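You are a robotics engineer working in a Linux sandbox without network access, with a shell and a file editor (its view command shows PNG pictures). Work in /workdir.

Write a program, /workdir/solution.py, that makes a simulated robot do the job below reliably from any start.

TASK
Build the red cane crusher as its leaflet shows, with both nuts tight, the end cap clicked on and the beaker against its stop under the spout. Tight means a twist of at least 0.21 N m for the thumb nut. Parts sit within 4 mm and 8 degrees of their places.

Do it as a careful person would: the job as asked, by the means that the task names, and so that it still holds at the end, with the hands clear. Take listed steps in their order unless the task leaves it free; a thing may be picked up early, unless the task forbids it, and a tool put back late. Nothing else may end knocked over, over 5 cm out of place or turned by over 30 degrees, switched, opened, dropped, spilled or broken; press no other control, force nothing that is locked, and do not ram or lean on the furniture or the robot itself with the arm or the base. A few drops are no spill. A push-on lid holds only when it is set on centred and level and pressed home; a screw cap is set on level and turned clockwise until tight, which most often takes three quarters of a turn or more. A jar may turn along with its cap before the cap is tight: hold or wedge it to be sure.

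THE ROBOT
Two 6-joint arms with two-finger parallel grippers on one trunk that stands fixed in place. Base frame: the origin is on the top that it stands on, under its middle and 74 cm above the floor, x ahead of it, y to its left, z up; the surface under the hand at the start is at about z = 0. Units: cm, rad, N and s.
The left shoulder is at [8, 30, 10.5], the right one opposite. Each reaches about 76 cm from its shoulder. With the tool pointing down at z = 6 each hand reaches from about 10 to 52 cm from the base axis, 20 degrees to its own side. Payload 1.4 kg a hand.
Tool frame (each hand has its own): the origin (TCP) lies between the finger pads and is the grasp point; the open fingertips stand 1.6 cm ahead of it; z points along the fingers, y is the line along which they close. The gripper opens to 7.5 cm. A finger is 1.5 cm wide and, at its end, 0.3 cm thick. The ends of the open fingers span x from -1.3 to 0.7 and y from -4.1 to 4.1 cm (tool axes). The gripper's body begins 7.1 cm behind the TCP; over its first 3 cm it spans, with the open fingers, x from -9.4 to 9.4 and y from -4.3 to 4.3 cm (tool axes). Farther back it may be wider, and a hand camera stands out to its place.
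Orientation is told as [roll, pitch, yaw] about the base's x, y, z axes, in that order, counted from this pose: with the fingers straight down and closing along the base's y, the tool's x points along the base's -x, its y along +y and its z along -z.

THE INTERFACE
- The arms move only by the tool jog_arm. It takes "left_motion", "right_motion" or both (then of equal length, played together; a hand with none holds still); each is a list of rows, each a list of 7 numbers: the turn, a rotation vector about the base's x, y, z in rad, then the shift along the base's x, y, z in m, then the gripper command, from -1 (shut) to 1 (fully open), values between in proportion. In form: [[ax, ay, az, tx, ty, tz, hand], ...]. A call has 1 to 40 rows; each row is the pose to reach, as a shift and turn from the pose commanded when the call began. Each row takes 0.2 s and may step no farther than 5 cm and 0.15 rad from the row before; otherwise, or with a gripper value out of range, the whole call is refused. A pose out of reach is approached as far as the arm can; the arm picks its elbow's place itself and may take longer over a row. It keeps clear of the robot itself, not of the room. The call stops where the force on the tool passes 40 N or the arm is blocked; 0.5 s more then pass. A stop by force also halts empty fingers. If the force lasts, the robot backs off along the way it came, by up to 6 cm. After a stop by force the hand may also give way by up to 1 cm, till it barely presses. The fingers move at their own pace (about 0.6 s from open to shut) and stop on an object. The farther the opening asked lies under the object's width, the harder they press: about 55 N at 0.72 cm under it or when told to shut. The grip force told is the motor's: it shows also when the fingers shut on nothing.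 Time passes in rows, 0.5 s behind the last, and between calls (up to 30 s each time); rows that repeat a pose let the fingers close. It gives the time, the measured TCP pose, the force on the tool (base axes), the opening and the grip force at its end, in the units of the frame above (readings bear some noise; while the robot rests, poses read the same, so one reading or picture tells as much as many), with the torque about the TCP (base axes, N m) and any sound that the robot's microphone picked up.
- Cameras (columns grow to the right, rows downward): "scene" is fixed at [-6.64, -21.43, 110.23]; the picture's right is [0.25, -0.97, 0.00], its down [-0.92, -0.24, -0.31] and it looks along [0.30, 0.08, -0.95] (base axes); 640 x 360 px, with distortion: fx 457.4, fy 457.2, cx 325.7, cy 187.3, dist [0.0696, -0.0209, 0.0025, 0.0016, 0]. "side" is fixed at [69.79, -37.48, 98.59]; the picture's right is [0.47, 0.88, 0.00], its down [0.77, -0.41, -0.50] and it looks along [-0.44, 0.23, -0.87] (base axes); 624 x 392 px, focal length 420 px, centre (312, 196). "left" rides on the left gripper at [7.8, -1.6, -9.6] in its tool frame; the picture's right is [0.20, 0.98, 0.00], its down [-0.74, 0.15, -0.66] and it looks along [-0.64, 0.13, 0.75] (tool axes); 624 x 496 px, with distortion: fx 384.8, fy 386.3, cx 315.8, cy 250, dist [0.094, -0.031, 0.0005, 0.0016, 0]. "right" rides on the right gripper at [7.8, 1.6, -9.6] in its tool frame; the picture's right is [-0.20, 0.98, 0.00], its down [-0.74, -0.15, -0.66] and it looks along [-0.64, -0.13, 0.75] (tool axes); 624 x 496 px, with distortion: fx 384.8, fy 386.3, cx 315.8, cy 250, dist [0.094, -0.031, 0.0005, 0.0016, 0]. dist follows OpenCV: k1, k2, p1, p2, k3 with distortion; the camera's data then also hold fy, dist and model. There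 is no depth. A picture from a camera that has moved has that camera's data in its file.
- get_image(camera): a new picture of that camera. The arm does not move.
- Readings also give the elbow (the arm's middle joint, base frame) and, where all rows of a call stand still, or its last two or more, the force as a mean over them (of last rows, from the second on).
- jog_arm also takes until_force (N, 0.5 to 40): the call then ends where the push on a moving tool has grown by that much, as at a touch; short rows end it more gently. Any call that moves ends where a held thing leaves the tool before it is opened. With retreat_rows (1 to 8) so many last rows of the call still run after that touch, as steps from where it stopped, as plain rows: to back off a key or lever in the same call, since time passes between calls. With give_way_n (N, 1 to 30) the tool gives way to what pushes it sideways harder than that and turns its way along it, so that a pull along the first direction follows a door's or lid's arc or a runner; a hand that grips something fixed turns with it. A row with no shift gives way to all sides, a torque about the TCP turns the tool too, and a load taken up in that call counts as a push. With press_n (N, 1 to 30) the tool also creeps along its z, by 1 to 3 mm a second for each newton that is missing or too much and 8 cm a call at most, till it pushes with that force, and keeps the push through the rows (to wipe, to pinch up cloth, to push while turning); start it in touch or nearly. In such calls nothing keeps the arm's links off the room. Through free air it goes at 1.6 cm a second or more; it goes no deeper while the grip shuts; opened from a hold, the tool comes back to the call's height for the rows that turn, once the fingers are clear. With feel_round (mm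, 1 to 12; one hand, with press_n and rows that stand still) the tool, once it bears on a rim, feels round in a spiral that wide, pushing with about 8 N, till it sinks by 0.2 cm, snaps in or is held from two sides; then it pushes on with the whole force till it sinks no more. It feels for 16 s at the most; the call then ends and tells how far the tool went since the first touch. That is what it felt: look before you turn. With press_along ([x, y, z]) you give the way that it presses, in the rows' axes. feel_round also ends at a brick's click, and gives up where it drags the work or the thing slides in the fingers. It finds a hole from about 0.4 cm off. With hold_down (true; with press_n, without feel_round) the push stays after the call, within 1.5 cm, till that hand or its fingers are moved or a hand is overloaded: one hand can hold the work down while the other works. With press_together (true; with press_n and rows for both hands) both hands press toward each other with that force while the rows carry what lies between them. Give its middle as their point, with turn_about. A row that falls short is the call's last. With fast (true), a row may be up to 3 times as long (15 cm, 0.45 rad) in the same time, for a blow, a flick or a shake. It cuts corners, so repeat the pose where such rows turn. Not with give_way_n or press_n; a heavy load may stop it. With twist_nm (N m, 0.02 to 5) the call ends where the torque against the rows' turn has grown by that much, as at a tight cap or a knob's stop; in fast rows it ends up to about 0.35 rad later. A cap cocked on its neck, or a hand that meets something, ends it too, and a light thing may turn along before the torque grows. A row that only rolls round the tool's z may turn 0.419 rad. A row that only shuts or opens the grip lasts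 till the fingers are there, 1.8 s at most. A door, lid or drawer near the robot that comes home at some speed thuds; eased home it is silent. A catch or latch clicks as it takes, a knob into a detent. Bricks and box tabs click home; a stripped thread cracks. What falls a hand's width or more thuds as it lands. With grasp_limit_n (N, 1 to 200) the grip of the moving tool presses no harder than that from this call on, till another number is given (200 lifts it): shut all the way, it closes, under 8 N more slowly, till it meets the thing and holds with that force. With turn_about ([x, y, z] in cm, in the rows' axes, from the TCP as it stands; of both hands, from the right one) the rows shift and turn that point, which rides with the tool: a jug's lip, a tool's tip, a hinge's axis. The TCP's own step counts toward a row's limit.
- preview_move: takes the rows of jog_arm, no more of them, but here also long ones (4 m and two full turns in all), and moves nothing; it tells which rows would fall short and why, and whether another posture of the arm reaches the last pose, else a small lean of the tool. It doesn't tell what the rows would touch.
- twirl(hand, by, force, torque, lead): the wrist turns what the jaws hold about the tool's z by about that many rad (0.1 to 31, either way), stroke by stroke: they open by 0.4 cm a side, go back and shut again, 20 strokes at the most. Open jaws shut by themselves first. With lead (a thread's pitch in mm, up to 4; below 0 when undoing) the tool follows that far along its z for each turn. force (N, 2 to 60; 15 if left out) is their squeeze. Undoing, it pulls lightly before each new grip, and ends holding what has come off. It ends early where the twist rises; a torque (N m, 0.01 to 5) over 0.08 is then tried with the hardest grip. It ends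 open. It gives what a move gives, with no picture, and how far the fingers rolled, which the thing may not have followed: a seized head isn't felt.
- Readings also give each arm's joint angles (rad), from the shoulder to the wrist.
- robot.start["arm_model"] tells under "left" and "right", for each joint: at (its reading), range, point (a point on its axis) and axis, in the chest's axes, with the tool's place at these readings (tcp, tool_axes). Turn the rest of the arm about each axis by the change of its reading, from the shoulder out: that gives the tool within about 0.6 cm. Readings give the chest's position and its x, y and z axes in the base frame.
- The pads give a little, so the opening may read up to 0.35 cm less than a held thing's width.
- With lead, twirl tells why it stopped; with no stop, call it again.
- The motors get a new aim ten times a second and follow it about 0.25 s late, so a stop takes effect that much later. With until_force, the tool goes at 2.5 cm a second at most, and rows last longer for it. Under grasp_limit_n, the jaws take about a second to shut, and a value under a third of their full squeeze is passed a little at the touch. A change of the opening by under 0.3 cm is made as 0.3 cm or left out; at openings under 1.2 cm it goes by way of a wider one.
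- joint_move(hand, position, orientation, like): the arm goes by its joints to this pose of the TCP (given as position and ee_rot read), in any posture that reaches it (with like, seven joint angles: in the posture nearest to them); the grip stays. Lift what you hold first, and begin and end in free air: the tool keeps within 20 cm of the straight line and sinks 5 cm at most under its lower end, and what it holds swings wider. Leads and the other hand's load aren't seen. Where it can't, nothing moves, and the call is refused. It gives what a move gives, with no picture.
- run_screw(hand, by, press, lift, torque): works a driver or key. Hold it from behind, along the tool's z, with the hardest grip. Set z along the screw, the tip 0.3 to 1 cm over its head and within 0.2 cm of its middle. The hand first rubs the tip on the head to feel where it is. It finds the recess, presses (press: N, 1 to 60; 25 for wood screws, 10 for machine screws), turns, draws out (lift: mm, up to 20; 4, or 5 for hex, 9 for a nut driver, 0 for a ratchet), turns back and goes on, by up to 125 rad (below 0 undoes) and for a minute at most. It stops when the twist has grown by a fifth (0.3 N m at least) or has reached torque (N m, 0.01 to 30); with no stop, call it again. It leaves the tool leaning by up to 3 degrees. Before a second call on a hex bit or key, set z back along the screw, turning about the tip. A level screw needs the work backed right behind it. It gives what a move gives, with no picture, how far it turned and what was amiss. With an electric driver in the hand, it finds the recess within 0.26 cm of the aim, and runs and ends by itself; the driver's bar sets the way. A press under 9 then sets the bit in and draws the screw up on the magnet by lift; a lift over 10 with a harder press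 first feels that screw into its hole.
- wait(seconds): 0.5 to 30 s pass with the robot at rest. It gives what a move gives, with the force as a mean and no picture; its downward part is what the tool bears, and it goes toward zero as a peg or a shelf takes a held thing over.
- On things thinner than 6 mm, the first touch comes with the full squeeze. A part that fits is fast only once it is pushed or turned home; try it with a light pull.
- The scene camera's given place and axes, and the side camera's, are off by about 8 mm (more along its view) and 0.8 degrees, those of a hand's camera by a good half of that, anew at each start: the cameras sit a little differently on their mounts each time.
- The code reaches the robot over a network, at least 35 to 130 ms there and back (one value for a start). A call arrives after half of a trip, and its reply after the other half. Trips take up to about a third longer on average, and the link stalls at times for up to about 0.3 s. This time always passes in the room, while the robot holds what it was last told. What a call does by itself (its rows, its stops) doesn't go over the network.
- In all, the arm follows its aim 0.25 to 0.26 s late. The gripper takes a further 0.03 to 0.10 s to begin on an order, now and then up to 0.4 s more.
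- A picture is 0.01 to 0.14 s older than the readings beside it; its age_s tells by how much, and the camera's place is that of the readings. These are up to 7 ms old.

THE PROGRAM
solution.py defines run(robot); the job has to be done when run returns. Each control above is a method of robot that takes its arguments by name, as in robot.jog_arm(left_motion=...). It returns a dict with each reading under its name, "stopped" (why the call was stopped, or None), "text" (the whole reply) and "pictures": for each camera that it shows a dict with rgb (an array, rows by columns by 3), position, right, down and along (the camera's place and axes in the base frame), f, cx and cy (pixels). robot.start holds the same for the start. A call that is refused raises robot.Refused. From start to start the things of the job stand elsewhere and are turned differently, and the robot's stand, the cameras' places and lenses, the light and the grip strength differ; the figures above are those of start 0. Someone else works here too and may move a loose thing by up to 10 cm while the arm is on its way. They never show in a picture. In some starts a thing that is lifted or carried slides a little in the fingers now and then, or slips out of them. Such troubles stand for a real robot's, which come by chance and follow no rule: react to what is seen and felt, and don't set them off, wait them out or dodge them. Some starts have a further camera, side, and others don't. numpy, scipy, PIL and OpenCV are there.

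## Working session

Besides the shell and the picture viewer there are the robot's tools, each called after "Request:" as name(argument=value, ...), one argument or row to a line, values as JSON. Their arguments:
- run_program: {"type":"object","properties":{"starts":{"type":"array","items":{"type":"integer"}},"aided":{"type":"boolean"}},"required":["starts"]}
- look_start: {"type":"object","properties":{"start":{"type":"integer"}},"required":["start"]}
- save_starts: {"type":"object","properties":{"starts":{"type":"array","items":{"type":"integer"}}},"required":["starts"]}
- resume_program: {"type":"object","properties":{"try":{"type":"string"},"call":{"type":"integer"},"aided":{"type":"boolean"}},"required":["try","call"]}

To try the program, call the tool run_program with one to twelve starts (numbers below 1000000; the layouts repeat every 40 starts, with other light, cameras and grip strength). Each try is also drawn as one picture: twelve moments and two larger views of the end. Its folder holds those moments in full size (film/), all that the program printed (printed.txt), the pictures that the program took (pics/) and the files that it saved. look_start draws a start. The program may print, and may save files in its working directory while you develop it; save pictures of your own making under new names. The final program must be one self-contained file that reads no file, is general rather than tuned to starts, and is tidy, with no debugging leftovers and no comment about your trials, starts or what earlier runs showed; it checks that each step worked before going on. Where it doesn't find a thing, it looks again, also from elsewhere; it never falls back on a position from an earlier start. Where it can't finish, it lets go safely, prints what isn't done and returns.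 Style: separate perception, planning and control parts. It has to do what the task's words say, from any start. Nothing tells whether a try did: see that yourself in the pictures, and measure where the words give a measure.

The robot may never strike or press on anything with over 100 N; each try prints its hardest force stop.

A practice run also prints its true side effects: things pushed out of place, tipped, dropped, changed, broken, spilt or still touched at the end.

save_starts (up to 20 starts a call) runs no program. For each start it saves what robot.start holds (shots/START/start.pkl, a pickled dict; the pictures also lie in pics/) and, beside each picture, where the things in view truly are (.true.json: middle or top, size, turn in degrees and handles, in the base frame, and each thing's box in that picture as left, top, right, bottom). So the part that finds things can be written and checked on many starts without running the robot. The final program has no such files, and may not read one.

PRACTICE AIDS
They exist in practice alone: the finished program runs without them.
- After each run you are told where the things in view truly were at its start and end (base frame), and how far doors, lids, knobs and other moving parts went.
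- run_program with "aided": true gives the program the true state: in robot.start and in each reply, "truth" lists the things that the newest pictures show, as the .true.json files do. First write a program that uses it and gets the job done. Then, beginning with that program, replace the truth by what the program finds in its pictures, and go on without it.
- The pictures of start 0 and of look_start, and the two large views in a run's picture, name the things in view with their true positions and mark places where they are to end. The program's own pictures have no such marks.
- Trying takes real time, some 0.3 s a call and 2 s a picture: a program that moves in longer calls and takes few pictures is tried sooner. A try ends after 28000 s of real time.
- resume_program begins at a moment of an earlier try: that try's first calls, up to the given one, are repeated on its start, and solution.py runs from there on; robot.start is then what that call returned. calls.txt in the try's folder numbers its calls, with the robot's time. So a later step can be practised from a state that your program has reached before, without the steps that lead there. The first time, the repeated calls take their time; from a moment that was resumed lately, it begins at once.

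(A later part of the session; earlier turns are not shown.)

Request:
run_program(
  starts=[0,12,18,22,31,32,36,38],
  aided=true,
)

```text
start 0: the program ran to its end; ended at 2753 s after 1459 calls; force stops 0; side effects: none; picture: runs/028_start0/film.png
truly, at the start (base frame, cm): crusher base middle [24.2, -6.3, 9.3], turned 106.0 degrees; juice beaker middle [32.4, 13.6, 3.6], turned 36.0 degrees; brass bush middle [18.2, 31.8, 2.1], turned -159.0 degrees; brass bush middle [20.4, 13.2, 2.1], turned 0.0 degrees; brass bush middle [28.6, 20.8, 2.1], turned 161.0 degrees; brass bush middle [43.0, 29.2, 2.1], turned 139.0 degrees; brass bush middle [39.3, 41.9, 0.9], turned -7.0 degrees; brass bush middle [28.2, 29.3, 2.1], turned 69.0 degrees; long roll middle [35.3, 26.4, 8.4], turned 79.0 degrees; short roll middle [17.6, 18.6, 6.9], turned 91.0 degrees; short roll middle [47.6, 8.3, 2.1], turned -5.0 degrees; spacer sleeve middle [32.4, -43.8, 5.4], turned -97.0 degrees; spacer sleeve middle [31.7, -49.5, 5.4], turned -97.0 degrees; top plate middle [40.5, -39.5, 2.6], turned -97.0 degrees; gear middle [27.7, -28.4, 2.2], turned -97.0 degrees; gear middle [26.7, -36.8, 2.2], turned -97.0 degrees
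truly, at the end (base frame, cm): crusher base middle [24.2, -6.3, 9.3], turned 106.0 degrees; juice beaker middle [29.6, -4.8, 4.2], turned 14.0 degrees; brass bush middle [21.7, -3.8, 16.9], turned -141.0 degrees; brass bush middle [19.5, -7.8, 9.1], turned -36.0 degrees; brass bush middle [21.8, -3.8, 9.1], turned 119.0 degrees; brass bush middle [19.5, -7.8, 16.9], turned 107.0 degrees; brass bush middle [23.5, -9.7, 9.1], turned 120.0 degrees; long roll middle [19.5, -7.8, 15.6], turned 0.0 degrees; short roll middle [21.8, -3.8, 14.1], turned 64.0 degrees; short roll middle [23.5, -9.7, 14.1], turned 169.0 degrees; spacer sleeve middle [23.4, -15.1, 12.1], turned 1.0 degrees; spacer sleeve middle [18.9, 0.7, 12.1], turned -34.0 degrees; top plate middle [21.1, -7.2, 16.7], turned 106.0 degrees; gear middle [19.5, -7.8, 18.8], turned -98.0 degrees; gear middle [21.7, -3.8, 18.8], turned 26.0 degrees; gear middle [23.6, -9.7, 18.8], turned 30.0 degrees
20 done | 6 troubles, 352 pics, real 6034 cpu 313 sim 2753

start 12: the program ran to its end; ended at 4742 s after 1733 calls; force stops 0; side effects: none; picture: runs/028_start12/film.png
truly, at the start (base frame, cm): crusher base middle [22.5, 28.5, 9.3], turned -93.0 degrees; juice beaker middle [20.4, 45.7, 3.6], turned 35.0 degrees; brass bush middle [12.4, 64.2, 2.1], turned -65.0 degrees; brass bush middle [14.1, 47.1, 2.1], turned 6.0 degrees; brass bush middle [14.3, 54.4, 2.1], turned 130.0 degrees; brass bush middle [32.8, 69.9, 2.1], turned 25.0 degrees; brass bush middle [21.7, 76.5, 0.9], turned 70.0 degrees; brass bush middle [18.3, 62.1, 2.1], turned -123.0 degrees; long roll middle [42.4, 41.5, 2.1], turned 13.0 degrees; short roll middle [23.8, 61.5, 6.9], turned -11.0 degrees;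 short roll middle [28.4, 47.4, 6.9], turned -27.0 degrees; spacer sleeve middle [27.5, -11.0, 5.4], turned -96.0 degrees; spacer sleeve middle [26.9, -16.7, 5.4], turned -96.0 degrees; top plate middle [35.5, -6.6, 2.6], turned -96.0 degrees; gear middle [37.9, 8.0, 1.9], turned -94.0 degrees; gear middle [21.7, -4.1, 2.2], turned -96.0 degrees
truly, at the end (base frame, cm): crusher base middle [22.5, 28.6, 9.3], turned -93.0 degrees; juice beaker middle [20.4, 45.7, 3.6], turned 35.0 degrees; brass bush middle [27.3, 28.3, 16.9], turned 118.0 degrees; brass bush middle [27.3, 28.3, 9.1], turned -93.0 degrees; brass bush middle [23.9, 25.4, 9.1], turned 152.0 degrees; brass bush middle [23.9, 25.4, 16.9], turned -37.0 degrees; brass bush middle [24.3, 31.6, 16.9], turned 20.0 degrees; brass bush middle [24.3, 31.6, 9.1], turned 66.0 degrees; long roll middle [27.3, 28.3, 15.6], turned 85.0 degrees; short roll middle [24.3, 31.6, 14.1], turned -49.0 degrees; short roll middle [23.9, 25.4, 14.1], turned -99.0 degrees; spacer sleeve middle [26.2, 36.5, 12.2], turned -17.0 degrees; spacer sleeve middle [25.2, 20.2, 12.1], turned -91.0 degrees; top plate middle [25.8, 28.5, 16.7], turned -93.0 degrees; gear middle [27.4, 28.4, 22.8], turned 3.0 degrees; gear middle [27.3, 28.3, 18.8], turned -27.0 degrees
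14 no gear is to be found | 9 troubles, 598 pics, real 7570 cpu 1155 sim 4742

start 18: the program ran to its end; ended at 4023 s after 1564 calls; force stops 0; side effects: none; picture: runs/028_start18/film.png
truly, at the start (base frame, cm): crusher base middle [26.7, -15.6, 9.3], turned -25.0 degrees; juice beaker middle [28.4, 2.4, 3.6], turned 85.0 degrees; brass bush middle [34.2, 25.6, 2.1], turned 70.0 degrees; brass bush middle [19.2, 19.3, 2.1], turned 138.0 degrees; brass bush middle [17.9, 24.1, 2.1], turned 125.0 degrees; brass bush middle [34.9, 13.5, 2.1], turned -21.0 degrees; brass bush middle [44.5, -1.5, 1.1], turned 165.0 degrees; brass bush middle [21.1, 2.7, 2.1], turned -77.0 degrees; long roll middle [35.1, 6.5, 8.4], turned 9.0 degrees; short roll middle [54.1, 22.8, 2.4], turned -86.0 degrees; short roll middle [20.3, 11.3, 6.9], turned 78.0 degrees; spacer sleeve middle [31.7, -53.0, 5.4], turned -92.0 degrees; spacer sleeve middle [31.5, -58.8, 5.4], turned -92.0 degrees; top plate middle [39.3, -48.1, 2.6], turned -92.0 degrees; gear middle [39.3, -33.0, 1.9], turned -4.0 degrees; gear middle [25.6, -53.1, 2.2], turned -138.0 degrees
truly, at the end (base frame, cm): crusher base middle [26.7, -15.6, 9.3], turned -25.0 degrees; juice beaker middle [28.4, 2.4, 3.6], turned 85.0 degrees; brass bush middle [24.6, -12.9, 16.9], turned 79.0 degrees; brass bush middle [24.6, -12.8, 9.1], turned 111.0 degrees; brass bush middle [28.9, -11.2, 16.9], turned 87.0 degrees; brass bush middle [30.0, -15.6, 16.9], turned -165.0 degrees; brass bush middle [28.6, -11.3, 9.1], turned -70.0 degrees; short roll middle [24.6, -12.8, 14.1], turned -67.0 degrees; short roll middle [30.0, -15.6, 14.1], turned 30.0 degrees; spacer sleeve middle [20.6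, -9.2, 12.1], turned 19.0 degrees; spacer sleeve middle [35.5, -16.2, 12.1], turned 99.0 degrees; top plate middle [28.0, -12.7, 16.7], turned -26.0 degrees; gear middle [29.0, -11.1, 18.8], turned -21.0 degrees; gear middle [29.1, -11.1, 20.8], turned -125.0 degrees; gear middle [29.2, -11.1, 22.8], turned 36.0 degrees; crusher crank middle [30.5, -37.4, 4.5], turned -59.0 degrees
14 no gear is to be found | 8 troubles, 531 pics, real 6622 cpu 828 sim 4023

start 22: the program ran to its end; ended at 2949 s after 1350 calls; force stops 0; side effects: none; picture: runs/028_start22/film.png
truly, at the start (base frame, cm): crusher base middle [25.9, 28.5, 9.3], turned 82.0 degrees; juice beaker middle [23.4, 50.6, 3.6], turned -3.0 degrees; brass bush middle [17.6, 48.3, 2.1], turned 168.0 degrees; brass bush middle [21.1, 59.0, 2.1], turned 21.0 degrees; brass bush middle [8.3, 64.2, 0.9], turned -157.0 degrees; brass bush middle [29.1, 53.9, 2.1], turned 179.0 degrees; brass bush middle [22.0, 66.1, 2.1], turned 27.0 degrees; brass bush middle [21.6, 73.0, 2.1], turned -50.0 degrees; long roll middle [34.7, 58.9, 8.6], turned -95.0 degrees; short roll middle [31.5, 66.5, 6.9], turned -38.0 degrees; short roll middle [15.6, 57.6, 6.9], turned 98.0 degrees; spacer sleeve middle [28.5, -7.7, 5.4], turned -90.0 degrees; spacer sleeve middle [28.5, -13.5, 5.4], turned -90.0 degrees; top plate middle [36.0, -2.5, 2.6], turned -90.0 degrees; gear middle [22.0, 7.0, 2.2], turned -90.0 degrees; gear middle [22.0, -1.5, 2.2], turned -90.0 degrees
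truly, at the end (base frame, cm): crusher base middle [25.9, 28.5, 9.3], turned 82.0 degrees; juice beaker middle [31.5, 27.8, 4.2], turned 121.0 degrees; brass bush middle [21.0, 29.2, 9.1], turned -179.0 degrees; brass bush middle [23.9, 25.6, 9.1], turned -28.0 degrees; brass bush middle [23.9, 25.6, 16.9], turned -117.0 degrees; brass bush middle [24.8, 31.8, 9.1], turned 72.0 degrees; brass bush middle [21.0, 29.1, 16.9], turned -23.0 degrees; brass bush middle [24.8, 31.7, 16.9], turned -113.0 degrees; long roll middle [21.0, 29.2, 15.6], turned -132.0 degrees; short roll middle [23.9, 25.6, 14.1], turned -139.0 degrees; short roll middle [24.7, 31.7, 14.1], turned 55.0 degrees; spacer sleeve middle [21.5, 20.8, 12.1], turned -24.0 degrees; spacer sleeve middle [23.8, 37.1, 12.1], turned 89.0 degrees; top plate middle [22.7, 28.9, 16.7], turned 82.0 degrees; gear middle [24.7, 31.8, 18.8], turned -55.0 degrees; gear middle [23.8, 25.6, 18.8], turned -18.0 degrees
20 done | 2 troubles, 388 pics, real 5269 cpu 438 sim 2949

start 31: the program ran to its end; ended at 2744 s after 1241 calls; force stops 2, the hardest at 41 N; side effects: none; picture: runs/028_start31/film.png
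truly, at the start (base frame, cm): crusher base middle [23.0, -6.2, 9.3], turned 17.0 degrees; juice beaker middle [24.4, 13.0, 3.6], turned 177.0 degrees; brass bush middle [16.0, 29.3, 1.1], turned 95.0 degrees; brass bush middle [24.4, 35.3, 2.1], turned -58.0 degrees; brass bush middle [24.0, 28.3, 2.1], turned -165.0 degrees; brass bush middle [31.9, 11.3, 2.1], turned 152.0 degrees; brass bush middle [15.7, 14.5, 1.2], turned 91.0 degrees; brass bush middle [28.1, 19.0, 2.1], turned 26.0 degrees; long roll middle [16.2, 9.4, 7.2], turned 175.0 degrees; short roll middle [31.3, 26.7, 6.9], turned 49.0 degrees; short roll middle [35.1, 45.8, 2.1], turned -179.0 degrees; spacer sleeve middle [33.6, -43.1, 5.4], turned -93.0 degrees; spacer sleeve middle [33.3, -48.9, 5.4], turned -93.0 degrees; top plate middle [41.4, -38.3, 2.6], turned -93.0 degrees; gear middle [28.9, -24.1, 2.2], turned 7.0 degrees; gear middle [18.6, -48.2, 2.2], turned -109.0 degrees
truly, at the end (base frame, cm): crusher base middle [23.0, -6.2, 9.3], turned 17.0 degrees; juice beaker middle [24.7, -11.5, 4.2], turned -46.0 degrees; brass bush middle [19.6, -5.6, 16.9], turned 25.0 degrees; brass bush middle [21.7, -1.4, 16.9], turned 161.0 degrees; brass bush middle [19.6, -5.6, 9.1], turned -133.0 degrees; brass bush middle [21.7, -1.5, 9.1], turned 130.0 degrees; brass bush middle [25.6, -3.7, 16.9], turned -77.0 degrees; brass bush middle [25.6, -3.8, 9.1], turned -7.0 degrees; long roll middle [21.7, -1.5, 15.6], turned 166.0 degrees; short roll middle [25.6, -3.8, 14.1], turned 20.0 degrees; short roll middle [19.6, -5.6, 14.1], turned -147.0 degrees; spacer sleeve middle [14.3, -5.5, 12.1], turned 29.0 degrees; spacer sleeve middle [29.9, -0.6, 12.1], turned -23.0 degrees; top plate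 middle [22.2, -3.1, 16.7], turned 17.0 degrees; gear middle [21.7, -1.4, 18.8], turned -5.0 degrees; gear middle [25.6, -3.7, 18.8], turned 78.0 degrees
20 done | 9 troubles, 355 pics, real 4987 cpu 363 sim 2744

start 32: the program ran to its end; ended at 2691 s after 1474 calls; force stops 0; side effects: none; picture: runs/028_start32/film.png
truly, at the start (base frame, cm): crusher base middle [23.5, 11.4, 9.3], turned 172.0 degrees; juice beaker middle [28.6, 32.9, 3.6], turned 27.0 degrees; brass bush middle [17.3, 54.7, 2.1], turned 88.0 degrees; brass bush middle [17.6, 32.0, 2.1], turned -33.0 degrees; brass bush middle [19.8, 37.2, 2.1], turned -124.0 degrees; brass bush middle [18.6, 42.6, 2.1], turned -39.0 degrees; brass bush middle [38.0, 55.2, 2.1], turned -6.0 degrees; brass bush middle [23.2, 51.8, 2.1], turned 49.0 degrees; long roll middle [50.9, 44.1, 2.1], turned 104.0 degrees; short roll middle [29.1, 49.6, 6.9], turned -88.0 degrees; short roll middle [35.1, 43.4, 6.9], turned 173.0 degrees; spacer sleeve middle [33.2, -22.7, 5.4], turned -94.0 degrees; spacer sleeve middle [32.8, -28.5, 5.4], turned -94.0 degrees; top plate middle [41.1, -18.0, 2.6], turned -94.0 degrees; gear middle [29.2, -9.3, 2.2], turned -6.0 degrees; gear middle [27.2, -16.0, 2.2], turned -94.0 degrees
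truly, at the end (base frame, cm): crusher base middle [23.5, 11.4, 9.3], turned 172.0 degrees; juice beaker middle [24.4, 17.3, 4.2], turned -11.0 degrees; brass bush middle [20.2, 10.2, 16.9], turned -73.0 degrees; brass bush middle [22.9, 6.7, 9.1], turned 127.0 degrees; brass bush middle [26.3, 9.4, 9.1], turned 96.0 degrees; brass bush middle [22.9, 6.7, 16.9], turned -78.0 degrees; long roll middle [22.9, 6.7, 15.6], turned -111.0 degrees; short roll middle [26.3, 9.4, 14.1], turned 52.0 degrees; short roll middle [20.2, 10.3, 14.1], turned 97.0 degrees; spacer sleeve middle [15.0, 9.4, 12.1], turned 26.0 degrees; top plate middle [23.0, 8.3, 16.7], turned 172.0 degrees; gear middle [22.9, 6.7, 18.8], turned 69.0 degrees; gear middle [20.2, 10.3, 18.8], turned -74.0 degrees; gear middle [26.3, 9.4, 18.8], turned -129.0 degrees; crusher crank middle [18.4, 7.5, 22.9], turned 171.0 degrees; thumb nut middle [31.2, 7.1, 17.8], turned -54.0 degrees
20 done | 4 troubles, 353 pics, real 5814 cpu 303 sim 2691

start 36: the program ran to its end; ended at 1427 s after 627 calls; force stops 0; side effects: none; picture: runs/028_start36/film.png
truly, at the start (base frame, cm): crusher base middle [28.5, 12.6, 9.3], turned -5.0 degrees; juice beaker middle [33.2, 35.4, 3.6], turned -110.0 degrees; brass bush middle [18.0, 61.3, 0.9], turned 21.0 degrees; brass bush middle [30.1, 56.1, 2.1], turned -85.0 degrees; brass bush middle [28.7, 44.7, 2.1], turned -150.0 degrees; brass bush middle [25.0, 56.8, 2.1], turned -3.0 degrees; brass bush middle [35.3, 29.7, 2.1], turned -87.0 degrees; brass bush middle [35.0, 55.0, 2.1], turned 91.0 degrees; long roll middle [34.5, 44.9, 8.4], turned 164.0 degrees; short roll middle [54.6, 50.4, 2.4], turned -89.0 degrees; short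 roll middle [17.2, 38.9, 6.9], turned -112.0 degrees; spacer sleeve middle [33.5, -22.7, 5.4], turned -90.0 degrees; spacer sleeve middle [33.5, -28.5, 5.4], turned -90.0 degrees; top plate middle [41.0, -17.5, 2.6], turned -90.0 degrees; gear middle [18.7, -2.7, 1.9], turned 87.0 degrees; gear middle [25.4, -14.0, 2.2], turned 96.0 degrees
truly, at the end (base frame, cm): crusher base middle [28.5, 12.6, 9.3], turned -5.0 degrees; juice beaker middle [33.2, 35.4, 3.6], turned -110.0 degrees; brass bush middle [18.0, 61.3, 0.9], turned 21.0 degrees; brass bush middle [30.1, 56.1, 2.1], turned -85.0 degrees; brass bush middle [25.0, 56.8, 2.1], turned -3.0 degrees; brass bush middle [28.8, 17.3, 9.1], turned -85.0 degrees; brass bush middle [25.6, 14.4, 9.1], turned 19.0 degrees; long roll middle [28.8, 17.3, 15.6], turned 122.0 degrees; short roll middle [25.6, 14.4, 14.1], turned 0.0 degrees; short roll middle [31.7, 13.8, 14.1], turned 128.0 degrees; spacer sleeve middle [20.6, 16.4, 12.2], turned 3.0 degrees; spacer sleeve middle [37.0, 15.0, 12.2], turned -83.0 degrees; top plate middle [28.8, 15.7, 16.7], turned -5.0 degrees; gear middle [18.7, -2.7, 1.9], turned 87.0 degrees; gear middle [25.4, -14.0, 2.2], turned 96.0 degrees; gear middle [25.2, -23.7, 2.2], turned -101.0 degrees
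8 no top plate is to be found | 4 troubles, 253 pics, real 2215 cpu 263 sim 1427

start 38: the program ran to its end; ended at 1839 s after 733 calls; force stops 0; side effects: none; picture: runs/028_start38/film.png
truly, at the start (base frame, cm): crusher base middle [31.4, 2.8, 9.3], turned -105.0 degrees; juice beaker middle [29.7, 22.6, 3.6], turned 122.0 degrees; brass bush middle [20.2, 24.9, 2.1], turned 87.0 degrees; brass bush middle [35.0, 43.7, 2.1], turned 165.0 degrees; brass bush middle [24.3, 36.5, 2.1], turned 71.0 degrees; brass bush middle [37.5, 21.9, 2.1], turned -22.0 degrees; brass bush middle [32.5, 30.4, 2.1], turned -117.0 degrees; brass bush middle [31.2, 52.2, 0.9], turned 93.0 degrees; long roll middle [40.0, 33.5, 8.6], turned -90.0 degrees; short roll middle [23.4, 46.1, 6.9], turned -28.0 degrees; short roll middle [54.5, 44.6, 2.4], turned -90.0 degrees; spacer sleeve middle [34.3, -33.3, 5.4], turned -91.0 degrees; spacer sleeve middle [34.2, -39.1, 5.4], turned -91.0 degrees; top plate middle [41.9, -28.2, 2.6], turned -91.0 degrees; gear middle [28.1, -18.5, 2.2], turned -91.0 degrees; gear middle [18.8, -33.4, 2.2], turned 19.0 degrees
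truly, at the end (base frame, cm): crusher base middle [31.4, 2.8, 9.3], turned -105.0 degrees; juice beaker middle [29.7, 22.6, 3.6], turned 122.0 degrees; brass bush middle [32.1, -0.6, 9.1], turned 147.0 degrees; brass bush middle [35.0, 43.7, 2.1], turned 165.0 degrees; brass bush middle [24.3, 36.5, 2.1], turned 71.0 degrees; brass bush middle [36.0, 1.6, 9.1], turned -85.0 degrees; brass bush middle [33.6, 5.5, 9.1], turned 160.0 degrees; brass bush middle [31.2, 52.2, 0.9], turned 93.0 degrees; long roll middle [36.0, 1.6, 15.6], turned -146.0 degrees; short roll middle [32.1, -0.6, 14.1], turned -125.0 degrees; short roll middle [54.8, 44.1, 2.4], turned -89.0 degrees; spacer sleeve middle [34.3, -33.3, 5.4], turned -91.0 degrees; spacer sleeve middle [34.2, -39.1, 5.4], turned -91.0 degrees; top plate middle [42.0, -28.3, 2.6], turned -92.0 degrees; gear middle [28.1, -18.5, 2.2], turned -91.0 degrees; gear middle [18.8, -33.4, 2.2], turned 19.0 degrees
5 no hand can take the short roll up | 15 troubles, 314 pics, real 2583 cpu 407 sim 1839
```

```bash
cd /workdir && ./keep.sh 028; ls runs | tail -12; wc -l src/*.py; ./tr.sh 028 200
```

```text
027_start22
027_start28
027_start29
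027_start31
028_start0
028_start12
028_start18
028_start22
028_start31
028_start32
028_start36
028_start38
   211 src/a_geom.py
   156 src/b_arm.py
   262 src/c_shape.py
   294 src/d_sight.py
   147 src/e_calib.py
   474 src/f_find.py
   128 src/g_track.py
   224 src/h_path.py
   351 src/h_plan.py
   122 src/i_drive.py
   136 src/j_hands.py
   165 src/j_scout.py
   366 src/k_work.py
   146 src/l_build.py
  3182 total
-- 028_start0
 1 2: crusher is not where it was; 1 12: thumb nut does not run down its stud; 1 13: fingers did not get thumb nut; 2 13: right arm stopped on its way (right hand out of reach, approached as far as ar

-- 028_start12
 1 2: bush has shifted in fingers; 1 10: left arm stopped on its way (stopped in row 7 (left hand): held thing left tool; commanded pose is now measured one); 1 14: gear is not to be seen in its seat;

-- 028_start18
 3 14: gear is not to be seen in its seat; 1 14: right arm stopped on its way (right hand out of reach, approached as far as arm can); 1 14: gear is not where it was; 1 14: no hand can take gear up; 2

-- 028_start22
 2 11: no bush is to be found;

-- 028_start31
 1 2: bush is not where it was; 1 5: right arm stopped on its way (stopped in row 3 (right hand): held thing left tool; commanded pose is now measured one); 3 11: right arm stopped on its way (right h

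-- 028_start32
 1 3: long roll is not where it was; 2 8: hands find no place to meet; 1 13: thumb nut does not run down its stud;

-- 028_start36
 1 8: top plate is not to be seen in its seat; 3 8: no top plate is to be found;

-- 028_start38
 4 5: fingers did not get short roll; 3 5: no hand can take short roll up; 2 5: fingers did not get short roll; 1 5: no hand can take short roll up; 1 5: fingers did not get short roll; 2 5: no hand c
```

```bash
cd /workdir && cat src/l_build.py
```

```text
# ======================================================================================================================
# Control: the job
# ======================================================================================================================

class Builder(Worker):
    """Works through the leaflet's steps, checks each, and sets right what goes wrong."""

    def __init__(self, robot):
        super().__init__(robot)
        self.done, self.leg, self.misses = 0, None, 0
        self.turns_left, self.aligned = 8, False

    def build(self):
        self.survey()
        for seat in SEATS:
            self.persist(seat)
            self.done += 1

    def persist(self, seat, patience=15):
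        """Does a seat's step, again and again if need be."""
        while True:
            try:
                self.complete(seat)
                break
            except Trouble as trouble:
                log("TROUBLE", trouble)
                patience -= 5 if isinstance(trouble, Lost) else 1
                if patience <= 0:
                    raise
                self.recover()
        for arm in self.arms.values():
            arm.failed_in.clear()

    def complete(self, seat):
        self.fill(seat)
        part = self.scene.fitted(seat)
        if seat.kind is NUT:
            Screwing(self, part).tighten()
        if seat.kind in (CRANK, CAP):
            self.align_crank()
        if seat.kind is CAP and "pop" in self.drive.sounds:
            part.loosen(part.frame.world())
            raise Trouble("the end cap has come off")

    def fill(self, seat):
        """Gets a part into a seat, by way of the table where no one hold will do."""
        for _ in range(7):
            if self.scene.fitted(seat):
                return
            if not self.held:
                leg = self.choose_leg(seat)
                log("LEG", SEATS.index(seat), leg.part.kind.name, leg.hand, leg.part.middle(), np.arctan2(-leg.hold[2, 0], -leg.hold[2, 2]) / DEG, leg.grip.point, leg.rest is not None, leg.effort)
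                self.leg, self.misses = leg, 0
                self.pick(leg)
            (hand, part), = self.held.items()
            if self.misses % 3 == 2 or self.leg.grip.slack:
                self.put_aside(hand)
            elif self.leg.rest:
                self.put(hand, [self.leg.rest])
            elif self.leg.then:
                log("PASS", self.leg.then.hand, self.leg.then.grip.point, np.arctan2(-self.leg.then.hold[2, 0], -self.leg.then.hold[2, 2]) / DEG)
                self.hand_over(self.leg.then)
                self.leg, self.misses = self.leg.then, 0
            else:
                Fitting(self, hand, seat).insert()
                self.confirm(part)
        raise Trouble(f"the {seat.kind.name} does not get to its seat")

    def choose_leg(self, seat):
        """The first leg towards a seat. If there is none, one of the parts for it is to be looked at afresh."""
        self.retrieve(seat.kind)
        try:
            return plan_leg(self.arms, self.scene, seat)
        except Trouble:
            for part in self.scene.loose(seat.kind)[:1]:
                self.forget(part)
            raise

    def confirm(self, part):
        """Checks that a part sits in its seat. If it does not, it counts as loose or as lost."""
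        scene, seat = self.scene, part.seat
        at = find_in_seat(scene, part, [self.drive.picture(hand) for hand in HANDS])
        if at is None or not sits_well(seat, at):
            self.check_base()
            part.sit(seat, scene.base)
            at = find_in_seat(scene, part, self.view(part, (17, 28), 3))
        if at is None:
            self.forget(part)
            raise Trouble(f"the {part.kind.name} is not to be seen in its seat")
        part.loosen(scene.base.frame.at @ at)
        if not sits_well(seat, at):
            raise Trouble(f"the {part.kind.name} does not sit well")
        part.sit(seat, scene.base, 0.25)

    def align_crank(self):
        """Turns the crank if it does not point as the leaflet shows."""
        scene, crank = self.scene, next(part for part in self.scene.parts if part.kind is CRANK)
        while True:
            at, seat = find_in_seat(scene, crank, self.view(crank, (22, 34))), crank.seat
            self.aligned = at is not None and abs(yaw_of(at)) < 3.5 * DEG
            if self.aligned or not self.turns_left:
                return
            self.turns_left -= 1
            if at is not None:
                turn = np.clip(-yaw_of(at), -0.8, 0.8)
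                turns = turn_about(carry(scene.base.frame.at, seat.place), rot_about(Z, np.linspace(0, turn, 12)))
                leg = Handling(self.arms, scene, crank).turning_leg(turns[[0, 6, -1]] @ crank.frame.world())
                log("TURN", turn / DEG, leg.hand, leg.grip.point)
                self.take(leg)
                try:
                    self.drive.play(leg.hand, self.arms[leg.hand].joints_for(turns @ self.drive.tool(leg.hand)))
                finally:
                    self.let_go(leg.hand).sit(seat, scene.base, 0.5)
                self.withdraw(leg.hand)

    def recover(self):
        """Takes stock after a step that failed."""
        if self.tried:
            self.arms[self.tried[0]].failed_in.append(self.tried[1])
        self.tried, self.misses, self.floor = None, self.misses + 1, 0.0
        with contextlib.suppress(Trouble):
            for hand in HANDS:
                if hand in self.held and not self.holds(hand):
                    self.forget(self.let_go(hand))
                self.withdraw(hand)
            self.check_base()

    def leave(self):
        """Sets down what is held and takes the hands clear."""
        for hand in HANDS:
            with contextlib.suppress(Trouble):
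                if hand in self.held:
                    self.put_aside(hand)
            with contextlib.suppress(Trouble):
                self.park(hand)


def run(robot):
    builder = Builder(robot)
    try:
        builder.build()
    except Trouble as trouble:
        print(f"Stopped: {trouble}. Not done:", ", ".join(seat.kind.name for seat in SEATS[builder.done:]))
    builder.leave()
```

```bash
cd /workdir && cat src/g_track.py; grep -n "LEG 14" runs/028_start12/log.txt | head; wc -l runs/028_start12/log.txt
```

```text
# ======================================================================================================================
# Perception: following the work
# ======================================================================================================================

def find_nearby(part, picture, screens, span, lying):
    """How well a picture shows a part, lying or in the air, within a span of its place, and its frame there."""
    shape, at, picture.frame.cov = part.kind.shape, part.frame.world(), None
    flat = lying and abs(at[2, 2]) > 0.997
    cov = doubt(np.array([1, 1, 5] if flat else [4, 4, 5]) * DEG, (0.4, 0.4, 0.15 if lying else 0.4))
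    plane = np.eye(3) if lying else picture.frame.at[:3, :3]

    def settled(start, within):
        steps = np.arange(-within, within + 0.01, 0.06)
        start = seek(shape, start, [picture], lattice(steps, steps, [0]) @ plane.T, screens)[1]
        return refine(shape, start, [picture], screens, cov, (3, 3, 3, 2.5, 2, 1.6))[1:]

    best = settled(at, span)
    if best[0] < 0.6 and part.kind is GEAR:
        best = max([best] + [settled(at @ spin(turn * DEG), span) for turn in (-10, 10)], key=lambda found: found[0])
    if best[0] < (0.45 if lying else 0.7) and shape.size > 4:
        for shift in lattice(*[(-0.55, 0, 0.55)] * 3) * span * [1, 1, 0.4 if lying else 1]:
            fit, frame = settled(shifted(at, shift), 0.18)
            best = (fit, frame) if fit > best[0] + 0.05 else best
    return best


def find_in_hand(part, picture, mount):
    """Fits a held part's pose to its hand's picture; it may have slid and swung between the pads. Tells how well the
    two then agree."""
    shape, before, pads = part.kind.shape, part.frame.at, inverse(mount)
    part.frame.parent, kept, picture.frame.cov = picture.frame, picture.frame.cov, None

    def settled(start, reaches):
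        part.frame.at = start
        for some in (reaches, (2.5, 2, 1.6)):
            outlines = [Outline(picture, shape, part.frame)]
            settle(outlines, {part.frame: start}, some, keep=False)
        return agreement(outlines)[0], part.frame.at

    fit, at = settled(before, (2.5,))
    if fit < 0.75:
        fit, at = max((fit + 0.05, at), settled(before, (6, 3, 3)), key=lambda found: found[0])
    if fit < 0.6:
        steps, camera = np.arange(-1.0, 1.01, 0.1), picture.frame.at
        shifts = lattice(steps, [0], steps) @ (camera @ pads)[:3, :3].T
        swings = [turn_about(carry(pads, 0.7 * Z), rot_about(pads[:3, 1], angle)) for angle in np.arange(-45, 46, 3) * DEG]
        found = sorted((seek(shape, camera @ swing @ before, [picture], shifts) for swing in swings), key=lambda f: -f[0])
        for _, start in found[:4]:
            other_fit, other = settled(inverse(camera) @ start, (3, 3))
            if other_fit > max(fit + 0.1, 0.5):
                fit, at = other_fit, other
    part.frame.at, picture.frame.cov = at, kept
    log("hold", round(fit, 2), step_between(mount @ before, mount @ at) * [57, 57, 57, 1, 1, 1])
    return fit


def find_crusher(scene, pictures, held=None):
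    """Settles the cameras, the crusher with its parts and a held part on pictures. Tells for each part how well it
    agrees with them, and how much of its edges they show; for the base, it tells that of the whole crusher."""
    scene.base.frame.cov = doubt(np.array([0.02, 0.02, 0.3]) * DEG, (0.1, 0.1, 0.01))
    crusher, loose = [scene.base] + [part for part in scene.parts if part.seat], [held] if held else []
    priors = {each.frame: each.frame.at for each in pictures + crusher + loose}
    for picture in pictures:
        picture.frame.cov = doubt(0.5 * DEG, 0.2)

    def outlines_of(thing):
        screens = scene.screens([thing]) + [s for part in loose if part is not thing for s in part.screens()]
        return [Outline(picture, thing.kind.shape, thing.frame, screens) for picture in pictures]

    whole = [base.take_in(parts) for base, *parts in zip(*map(outlines_of, crusher))]
    settle(whole + sum(map(outlines_of, loose), []), priors, (14, 5), keep=False)
    outlines = {thing: outlines_of(thing) for thing in crusher + loose}
    settle(sum(outlines.values(), []), priors, (5, 3, 3, 2.5, 2, 1.6), keep=False)
    found = {thing: agreement(each) for thing, each in outlines.items()}
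    found[scene.base] = agreement(sum((outlines[thing] for thing in crusher), []))
    log("measure", *[f"{p.hand[0]} %.2f/%d" % agreement([outlines[t][k] for t in crusher]) for k, p in enumerate(pictures)], *[f"held {o.picture.hand[0]} %.2f/%d" % agreement([o]) for t in loose for o in outlines[t]], "bias", *[step_between(priors[p.frame], p.frame.at) * [57, 57, 57, 1, 1, 1] for p in pictures])
    snap(sum(outlines.values(), []), (crusher + loose)[-1])
    return found


def find_turn(scene, part, pictures):
    """Finds how far a seated part is turned about its axis."""
    screens = scene.screens([part])

    def evidence(turn):
        frame = Frame(part.seat.at(turn), None, scene.base.frame)
        found = [Outline(picture, part.kind.shape, frame, screens).scores(3) for picture in pictures]
        return sum(scores.max() - 0.25 * weight for scores, weight in found)

    part.frame.at = part.seat.at(max(np.arange(-180, 180, 1.5) * DEG, key=evidence))


def find_in_seat(scene, part, pictures):
    """The pose, in the base's frame, in which pictures show a part in or before its seat; None if they do not."""
    shape, base, screens = part.kind.shape, scene.base.frame, scene.screens([part])
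    for other, (fit, weight) in find_crusher(scene, pictures).items():
        if other.kind is CRANK and fit < 0.7 and weight > 30:
            find_turn(scene, other, pictures)
            find_crusher(scene, pictures)
    for picture in pictures:
        picture.frame.cov = doubt(0.05 * DEG, 0.02)
    shifts = np.outer(np.arange(-0.3, 1.8, 0.05), base.at[:3, :3] @ part.seat.out)
    start = seek(shape, part.frame.world(), pictures, shifts, screens)[1]
    weight, fit, frame = refine(shape, start, pictures, screens, doubt(3 * DEG, 0.2), (3, 3, 2.5, 2))
    at = inverse(base.at) @ frame.at
    log("VERIFY", part.kind.name, fit, weight, at[:3, 3] - part.seat.place, at[:2, 2] / DEG, yaw_of(at) / DEG)
    return at if fit > 0.42 and weight > 20 else None


def sits_well(seat, at):
    """Whether a part in a pose, told in the base's frame, sits in a seat."""
    along, across = seat.offset(at)
    return along < 0.33 and across < 0.33 and at[2, 2] > np.cos(6.5 * DEG)


def find_base_again(scene, pictures):
    """Finds the base, if it was moved, in pictures from high up."""
    starts, level = [scene.base.frame.at], doubt([1e-4, 1e-4, 0.1], [2, 2, 0.01])
    with contextlib.suppress(Trouble):
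        starts.append(find_base(pictures))
    found = [refine(BASE.shape, start, pictures, (), level, (20, 20, 10, 5, 3, 3, 3, 2.5, 2))
             for start in starts]
    _, fit, frame = max(found, key=lambda each: each[1])
    log("BASE", [each[1] for each in found], step_between(scene.base.frame.at, frame.at) * [57, 57, 57, 1, 1, 1])
    if fit > 0.35:
        scene.base.frame.at = frame.at


412:LEG 14 gear left [22.22 -4.22  2.18] 37.5 (0, 0, 1.6) False 2.89
460:LEG 14 gear left [38.4   8.1   1.91] 30.0 (0, 0, 1.6) False 4.15
493:LEG 14 gear left [ 12.42 -17.33   2.18] 52.5 (0, 0, 1.6) False 5.8
535:LEG 14 gear left [42.19 17.81  1.  ] 45.0 (0, 0, 1.6) False 7.02
635 runs/028_start12/log.txt
```

```bash
cd /workdir && cat src/j_scout.py; cat lg.sh
```

```text
def cells(xs, ys, z=2.0):
    """Points over a part of the table, but for the robot's feet."""
    points = Chart(xs, ys, 3.0).points(z).reshape(-1, 3)
    return points[np.min([norm(points[:, :2] - foot) for foot in ((0, 0), (6, 30), (6, -30))], 0) > 6]


class Scout(Hands):
    """Looks round with the hands' cameras till it knows where everything is."""

    def look(self, hand, *wishes, tries=300):
        """Takes pictures for wishes, each told as points, number of views, distances and earlier pictures."""
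        if hand in self.held:
            return []
        space, lens, pictures = self.space(hand), self.drive.lenses[hand], []
        views = [q for points, count, distances, earlier in wishes
                 for q in plan_views(space, lens, points, count, distances, self.rng, self.scene.screens(), earlier, tries)]
        for q in in_short_order(self.drive.joints(hand), views):
            with contextlib.suppress(Trouble):
                self.go(hand, q, FULL_OPENING)
                pictures.append(self.drive.picture(hand))
        return pictures

    def survey(self):
        """Calibrates the arms and finds the base, the fixtures and the parts."""
        for hand in HANDS:
            across = heading(np.pi / 2 - SIDE[hand] * self.drive.joints(hand)[0])
            self.drive.reach(hand, nudged(self.drive.tool(hand), np.r_[-0.45 * across, -2, 0, 13]), 10.0)
        pictures, scene = [], self.scene
        for turn in range(3):
            try:
                self.sweep(pictures, ("right", "left") if turn % 2 == 0 else ("left", "right"))
                calibration = self.calibrate(pictures)
                break
            except Trouble:
                if turn == 2:
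                    raise
        find_fixtures(scene, pictures, calibration.points[calibration.sure])
        self.unseen, spots = [], find_plain_parts(scene, pictures, *self.table())
        level = [part for part in scene.parts if part.kind is not GEAR and abs(part.frame.at[2, 2]) > 0.9999]
        calibration.anchor([scene.base] + level, (3, 3, 2.5, 2, 1.6))
        self.examine(spots, pictures)
        if scene.missing():
            self.search(*self.table(), pictures)

    def sweep(self, pictures, order):
        """Adds pictures from high up, by each hand in turn, of the base, the leaflet and that hand's side."""
        self.park(order[1])
        pictures += self.look(order[0], (cells((18, 42), (-25, 36), 8.0), 4, (36, 55), ()))
        x, y = find_tray(pictures)[:2, 3]
        leaflet = np.array([(50 + z / 2, y + along, z) for along in range(-4, 30, 5) for z in (3, 10, 17, 24)])
        for hand in order:
            count, side = (14, (y - 2, y + 61)) if hand == "left" else (11, (y - 56, y + 12))
            self.park(OTHER[hand])
            pictures += self.look(hand, (cells((x - 7, x + 7), (y - 8, y + 8), 8.0), 4, (24, 48), ()),
                                  (leaflet, 4, (26, 55), ()), (cells((5, 57), side), count, (26, 48), pictures), tries=500)

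    def calibrate(self, pictures):
        calibration = Calibration(self.arms, pictures)
        for picture in pictures:
            postures = {picture.hand: self.arms[picture.hand].true_joints(picture.read), OTHER[picture.hand]: PARK}
            picture.place_robot([self.arms[h].balls(q, hand_balls(h, FULL_OPENING)) for h, q in postures.items()])
        base = Part(BASE, Frame(find_base(pictures), None))
        calibration.anchor([base], (20, 10, 5, 3, 3, 3, 3, 3, 3, 2.5, 2.5, 2))
        self.scene.base, self.scene.wood = base, wood_hues(pictures)
        for picture in pictures:
            picture.frame.cov = None
        return calibration

    def beware(self, spots=None):
        """Keeps the hands over whatever may stand unseen, anywhere or at the given spots."""
        tall = ({*ROLLS} & {*self.scene.missing()} if spots is None
                else any(sign == "thick" and kinds_at(self.scene, sign, spot) for sign, spot in spots))
        self.floor = 15.0 if tall else 8.0

    def close_views(self, spot, pictures, count):
        """Adds to the pictures till so many show a spot from near by; returns those that do."""
        screens, near = self.scene.screens(), self.floor + 8
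        points = spot + np.r_[2.5 * heading(np.arange(5) * 2 * np.pi / 5), [Z]]

        def good():
            return [picture for picture in pictures if norm(picture.eye() - spot) < near + 12
                    and picture.shows(points, 15).mean() > 0.8 and unhidden(points, picture.eye(), screens).mean() > 0.6]

        for hand, enough in zip(sorted(HANDS, key=lambda h: -SIDE[h] * spot[1]), (count, 2)):
            if len(good()) < enough:
                if norm(self.drive.balls(OTHER[hand])[0] - spot).min() < 25:
                    self.park(OTHER[hand])
                pictures += self.look(hand, (points, count - len(good()), (near, near + 10), good()), tries=150)
        return good()

    def inspect(self, spot, kinds, pictures, count=3):
        """Finds out from close views which of the kinds lies at a spot."""
        views = self.close_views(spot, pictures, count)
        views += [picture for picture in best_views(pictures, spot, 2.0, 3, self.scene.screens()) if picture not in views]
        match = identify(self.scene, views, spot, kinds, True)
        if match.fit < 0.85:
            match = max(match, identify(self.scene, views, spot, kinds, False))
        log("inspect", spot, len(pictures), len(views), match.part and match.part.kind.name, match.evidence, match.fit)
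        return match

    def examine(self, spots, pictures, most=20):
        """Inspects spots at which missing parts may lie; the doubtful ones last and twice."""
        scene, tried, doubtful = self.scene, [], []
        for sign, spot in spots:
            self.beware(spots)
            kinds = [kind for kind in kinds_at(scene, sign, spot)
                     if all(norm(spot - at) > 1.6 or kind not in those for at, those in tried)]
            if kinds and len(tried) < most:
                tried.append((spot, kinds))
                match = self.inspect(spot, kinds, pictures)
                if match.fit > 0.6:
                    large = match.part.kind.shape.size > 4
                    if not (accept(scene, match, 0.86, 130 if large else 60) or accept(scene, match, 0.7, 145 + 30 * large)):
                        doubtful.append(match)
        for match in sorted(doubtful, reverse=True):
            if has_room(scene, match.part) and not by_a_foot(match.part.middle()):
                kinds = [kind for kind in scene.missing() if match.part.kind.signs[0] in kind.signs]
                accept(scene, self.inspect(match.part.middle(), kinds, pictures, 5), 0.68, 60)
        self.floor = 0.0

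    def search(self, xs, ys, pictures, on_crusher=False):
        """Looks over a zone afresh for the missing parts."""
        self.beware()
        points = cells(xs, ys)
        for hand in HANDS:
            mine = points[SIDE[hand] * (points[:, 1] - self.scene.base.frame.at[1, 3] / 2) > -4]
            if len(mine) > len(points) / 4:
                self.park(OTHER[hand])
                pictures += self.look(hand, (mine, min(4 + len(mine) // 40, 12), (25, 42), pictures))
        self.examine(find_plain_parts(self.scene, pictures, xs, ys, on_crusher), pictures)

    def retrieve(self, needed):
        """Seeks a lost part where it was last known and round there; a kind that is needed, all over the table."""
        scene, pictures = self.scene, []
        if self.last_seen:
            (kind, (x, y, _)), self.last_seen = self.last_seen, None
            self.examine([(kind.signs[0], np.r_[x, y, scene.ground(np.r_[x, y, 0]) + 1.2])], pictures)
            if kind in scene.missing():
                self.search((max(x - 15, 0), x + 15), (y - 15, y + 15), pictures, True)
            if kind in scene.missing():
                self.search(*self.table(), pictures, True)
        elif not scene.loose(needed):
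            self.search(*self.table(), pictures, True)

    def view(self, thing, distances, count=2):
        """Fresh pictures of a thing, by the nearer hand if it is free."""
        middle, pictures = thing.middle(), []
        points = middle + 1.15 * (carry(thing.frame.world(), thing.kind.corners[::3]) - middle)
        for hand in sorted(HANDS, key=lambda each: -SIDE[each] * middle[1]):
            if len(pictures) < count and hand not in self.held:
                self.park(OTHER[hand])
                pictures += self.look(hand, (points, count, distances, ()), tries=150)
        return pictures

    def check_base(self):
        """Looks whether the base stands where it did, and finds it if it does not."""
        base, before = self.scene.base, self.scene.base.frame.at
        pictures = self.view(base, (30, 45))
        if pictures and find_crusher(self.scene, pictures)[base][0] < 0.42:
            base.frame.at = before
            find_base_again(self.scene, self.view(base, (38, 52), 5))

    def table(self):
        """The spans of x and y in which parts may lie."""
        return (3, 60), self.scene.base.frame.at[1, 3] + np.array([-58, 62])
#!/bin/bash
# lg.sh RUN FROM TO : log between the LEG lines of two seats, compact
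awk -v a="LEG $2 " -v b="LEG $3 " 'index($0,a)==1{p=1} index($0,b)==1{p=0} p' /workdir/runs/$1/log.txt | grep -v -E "${4:-^XXX}" | sed -e 's/  */ /g;s/\[ /[/g;s/ \]/]/g' | cut -c1-${5:-170}
```

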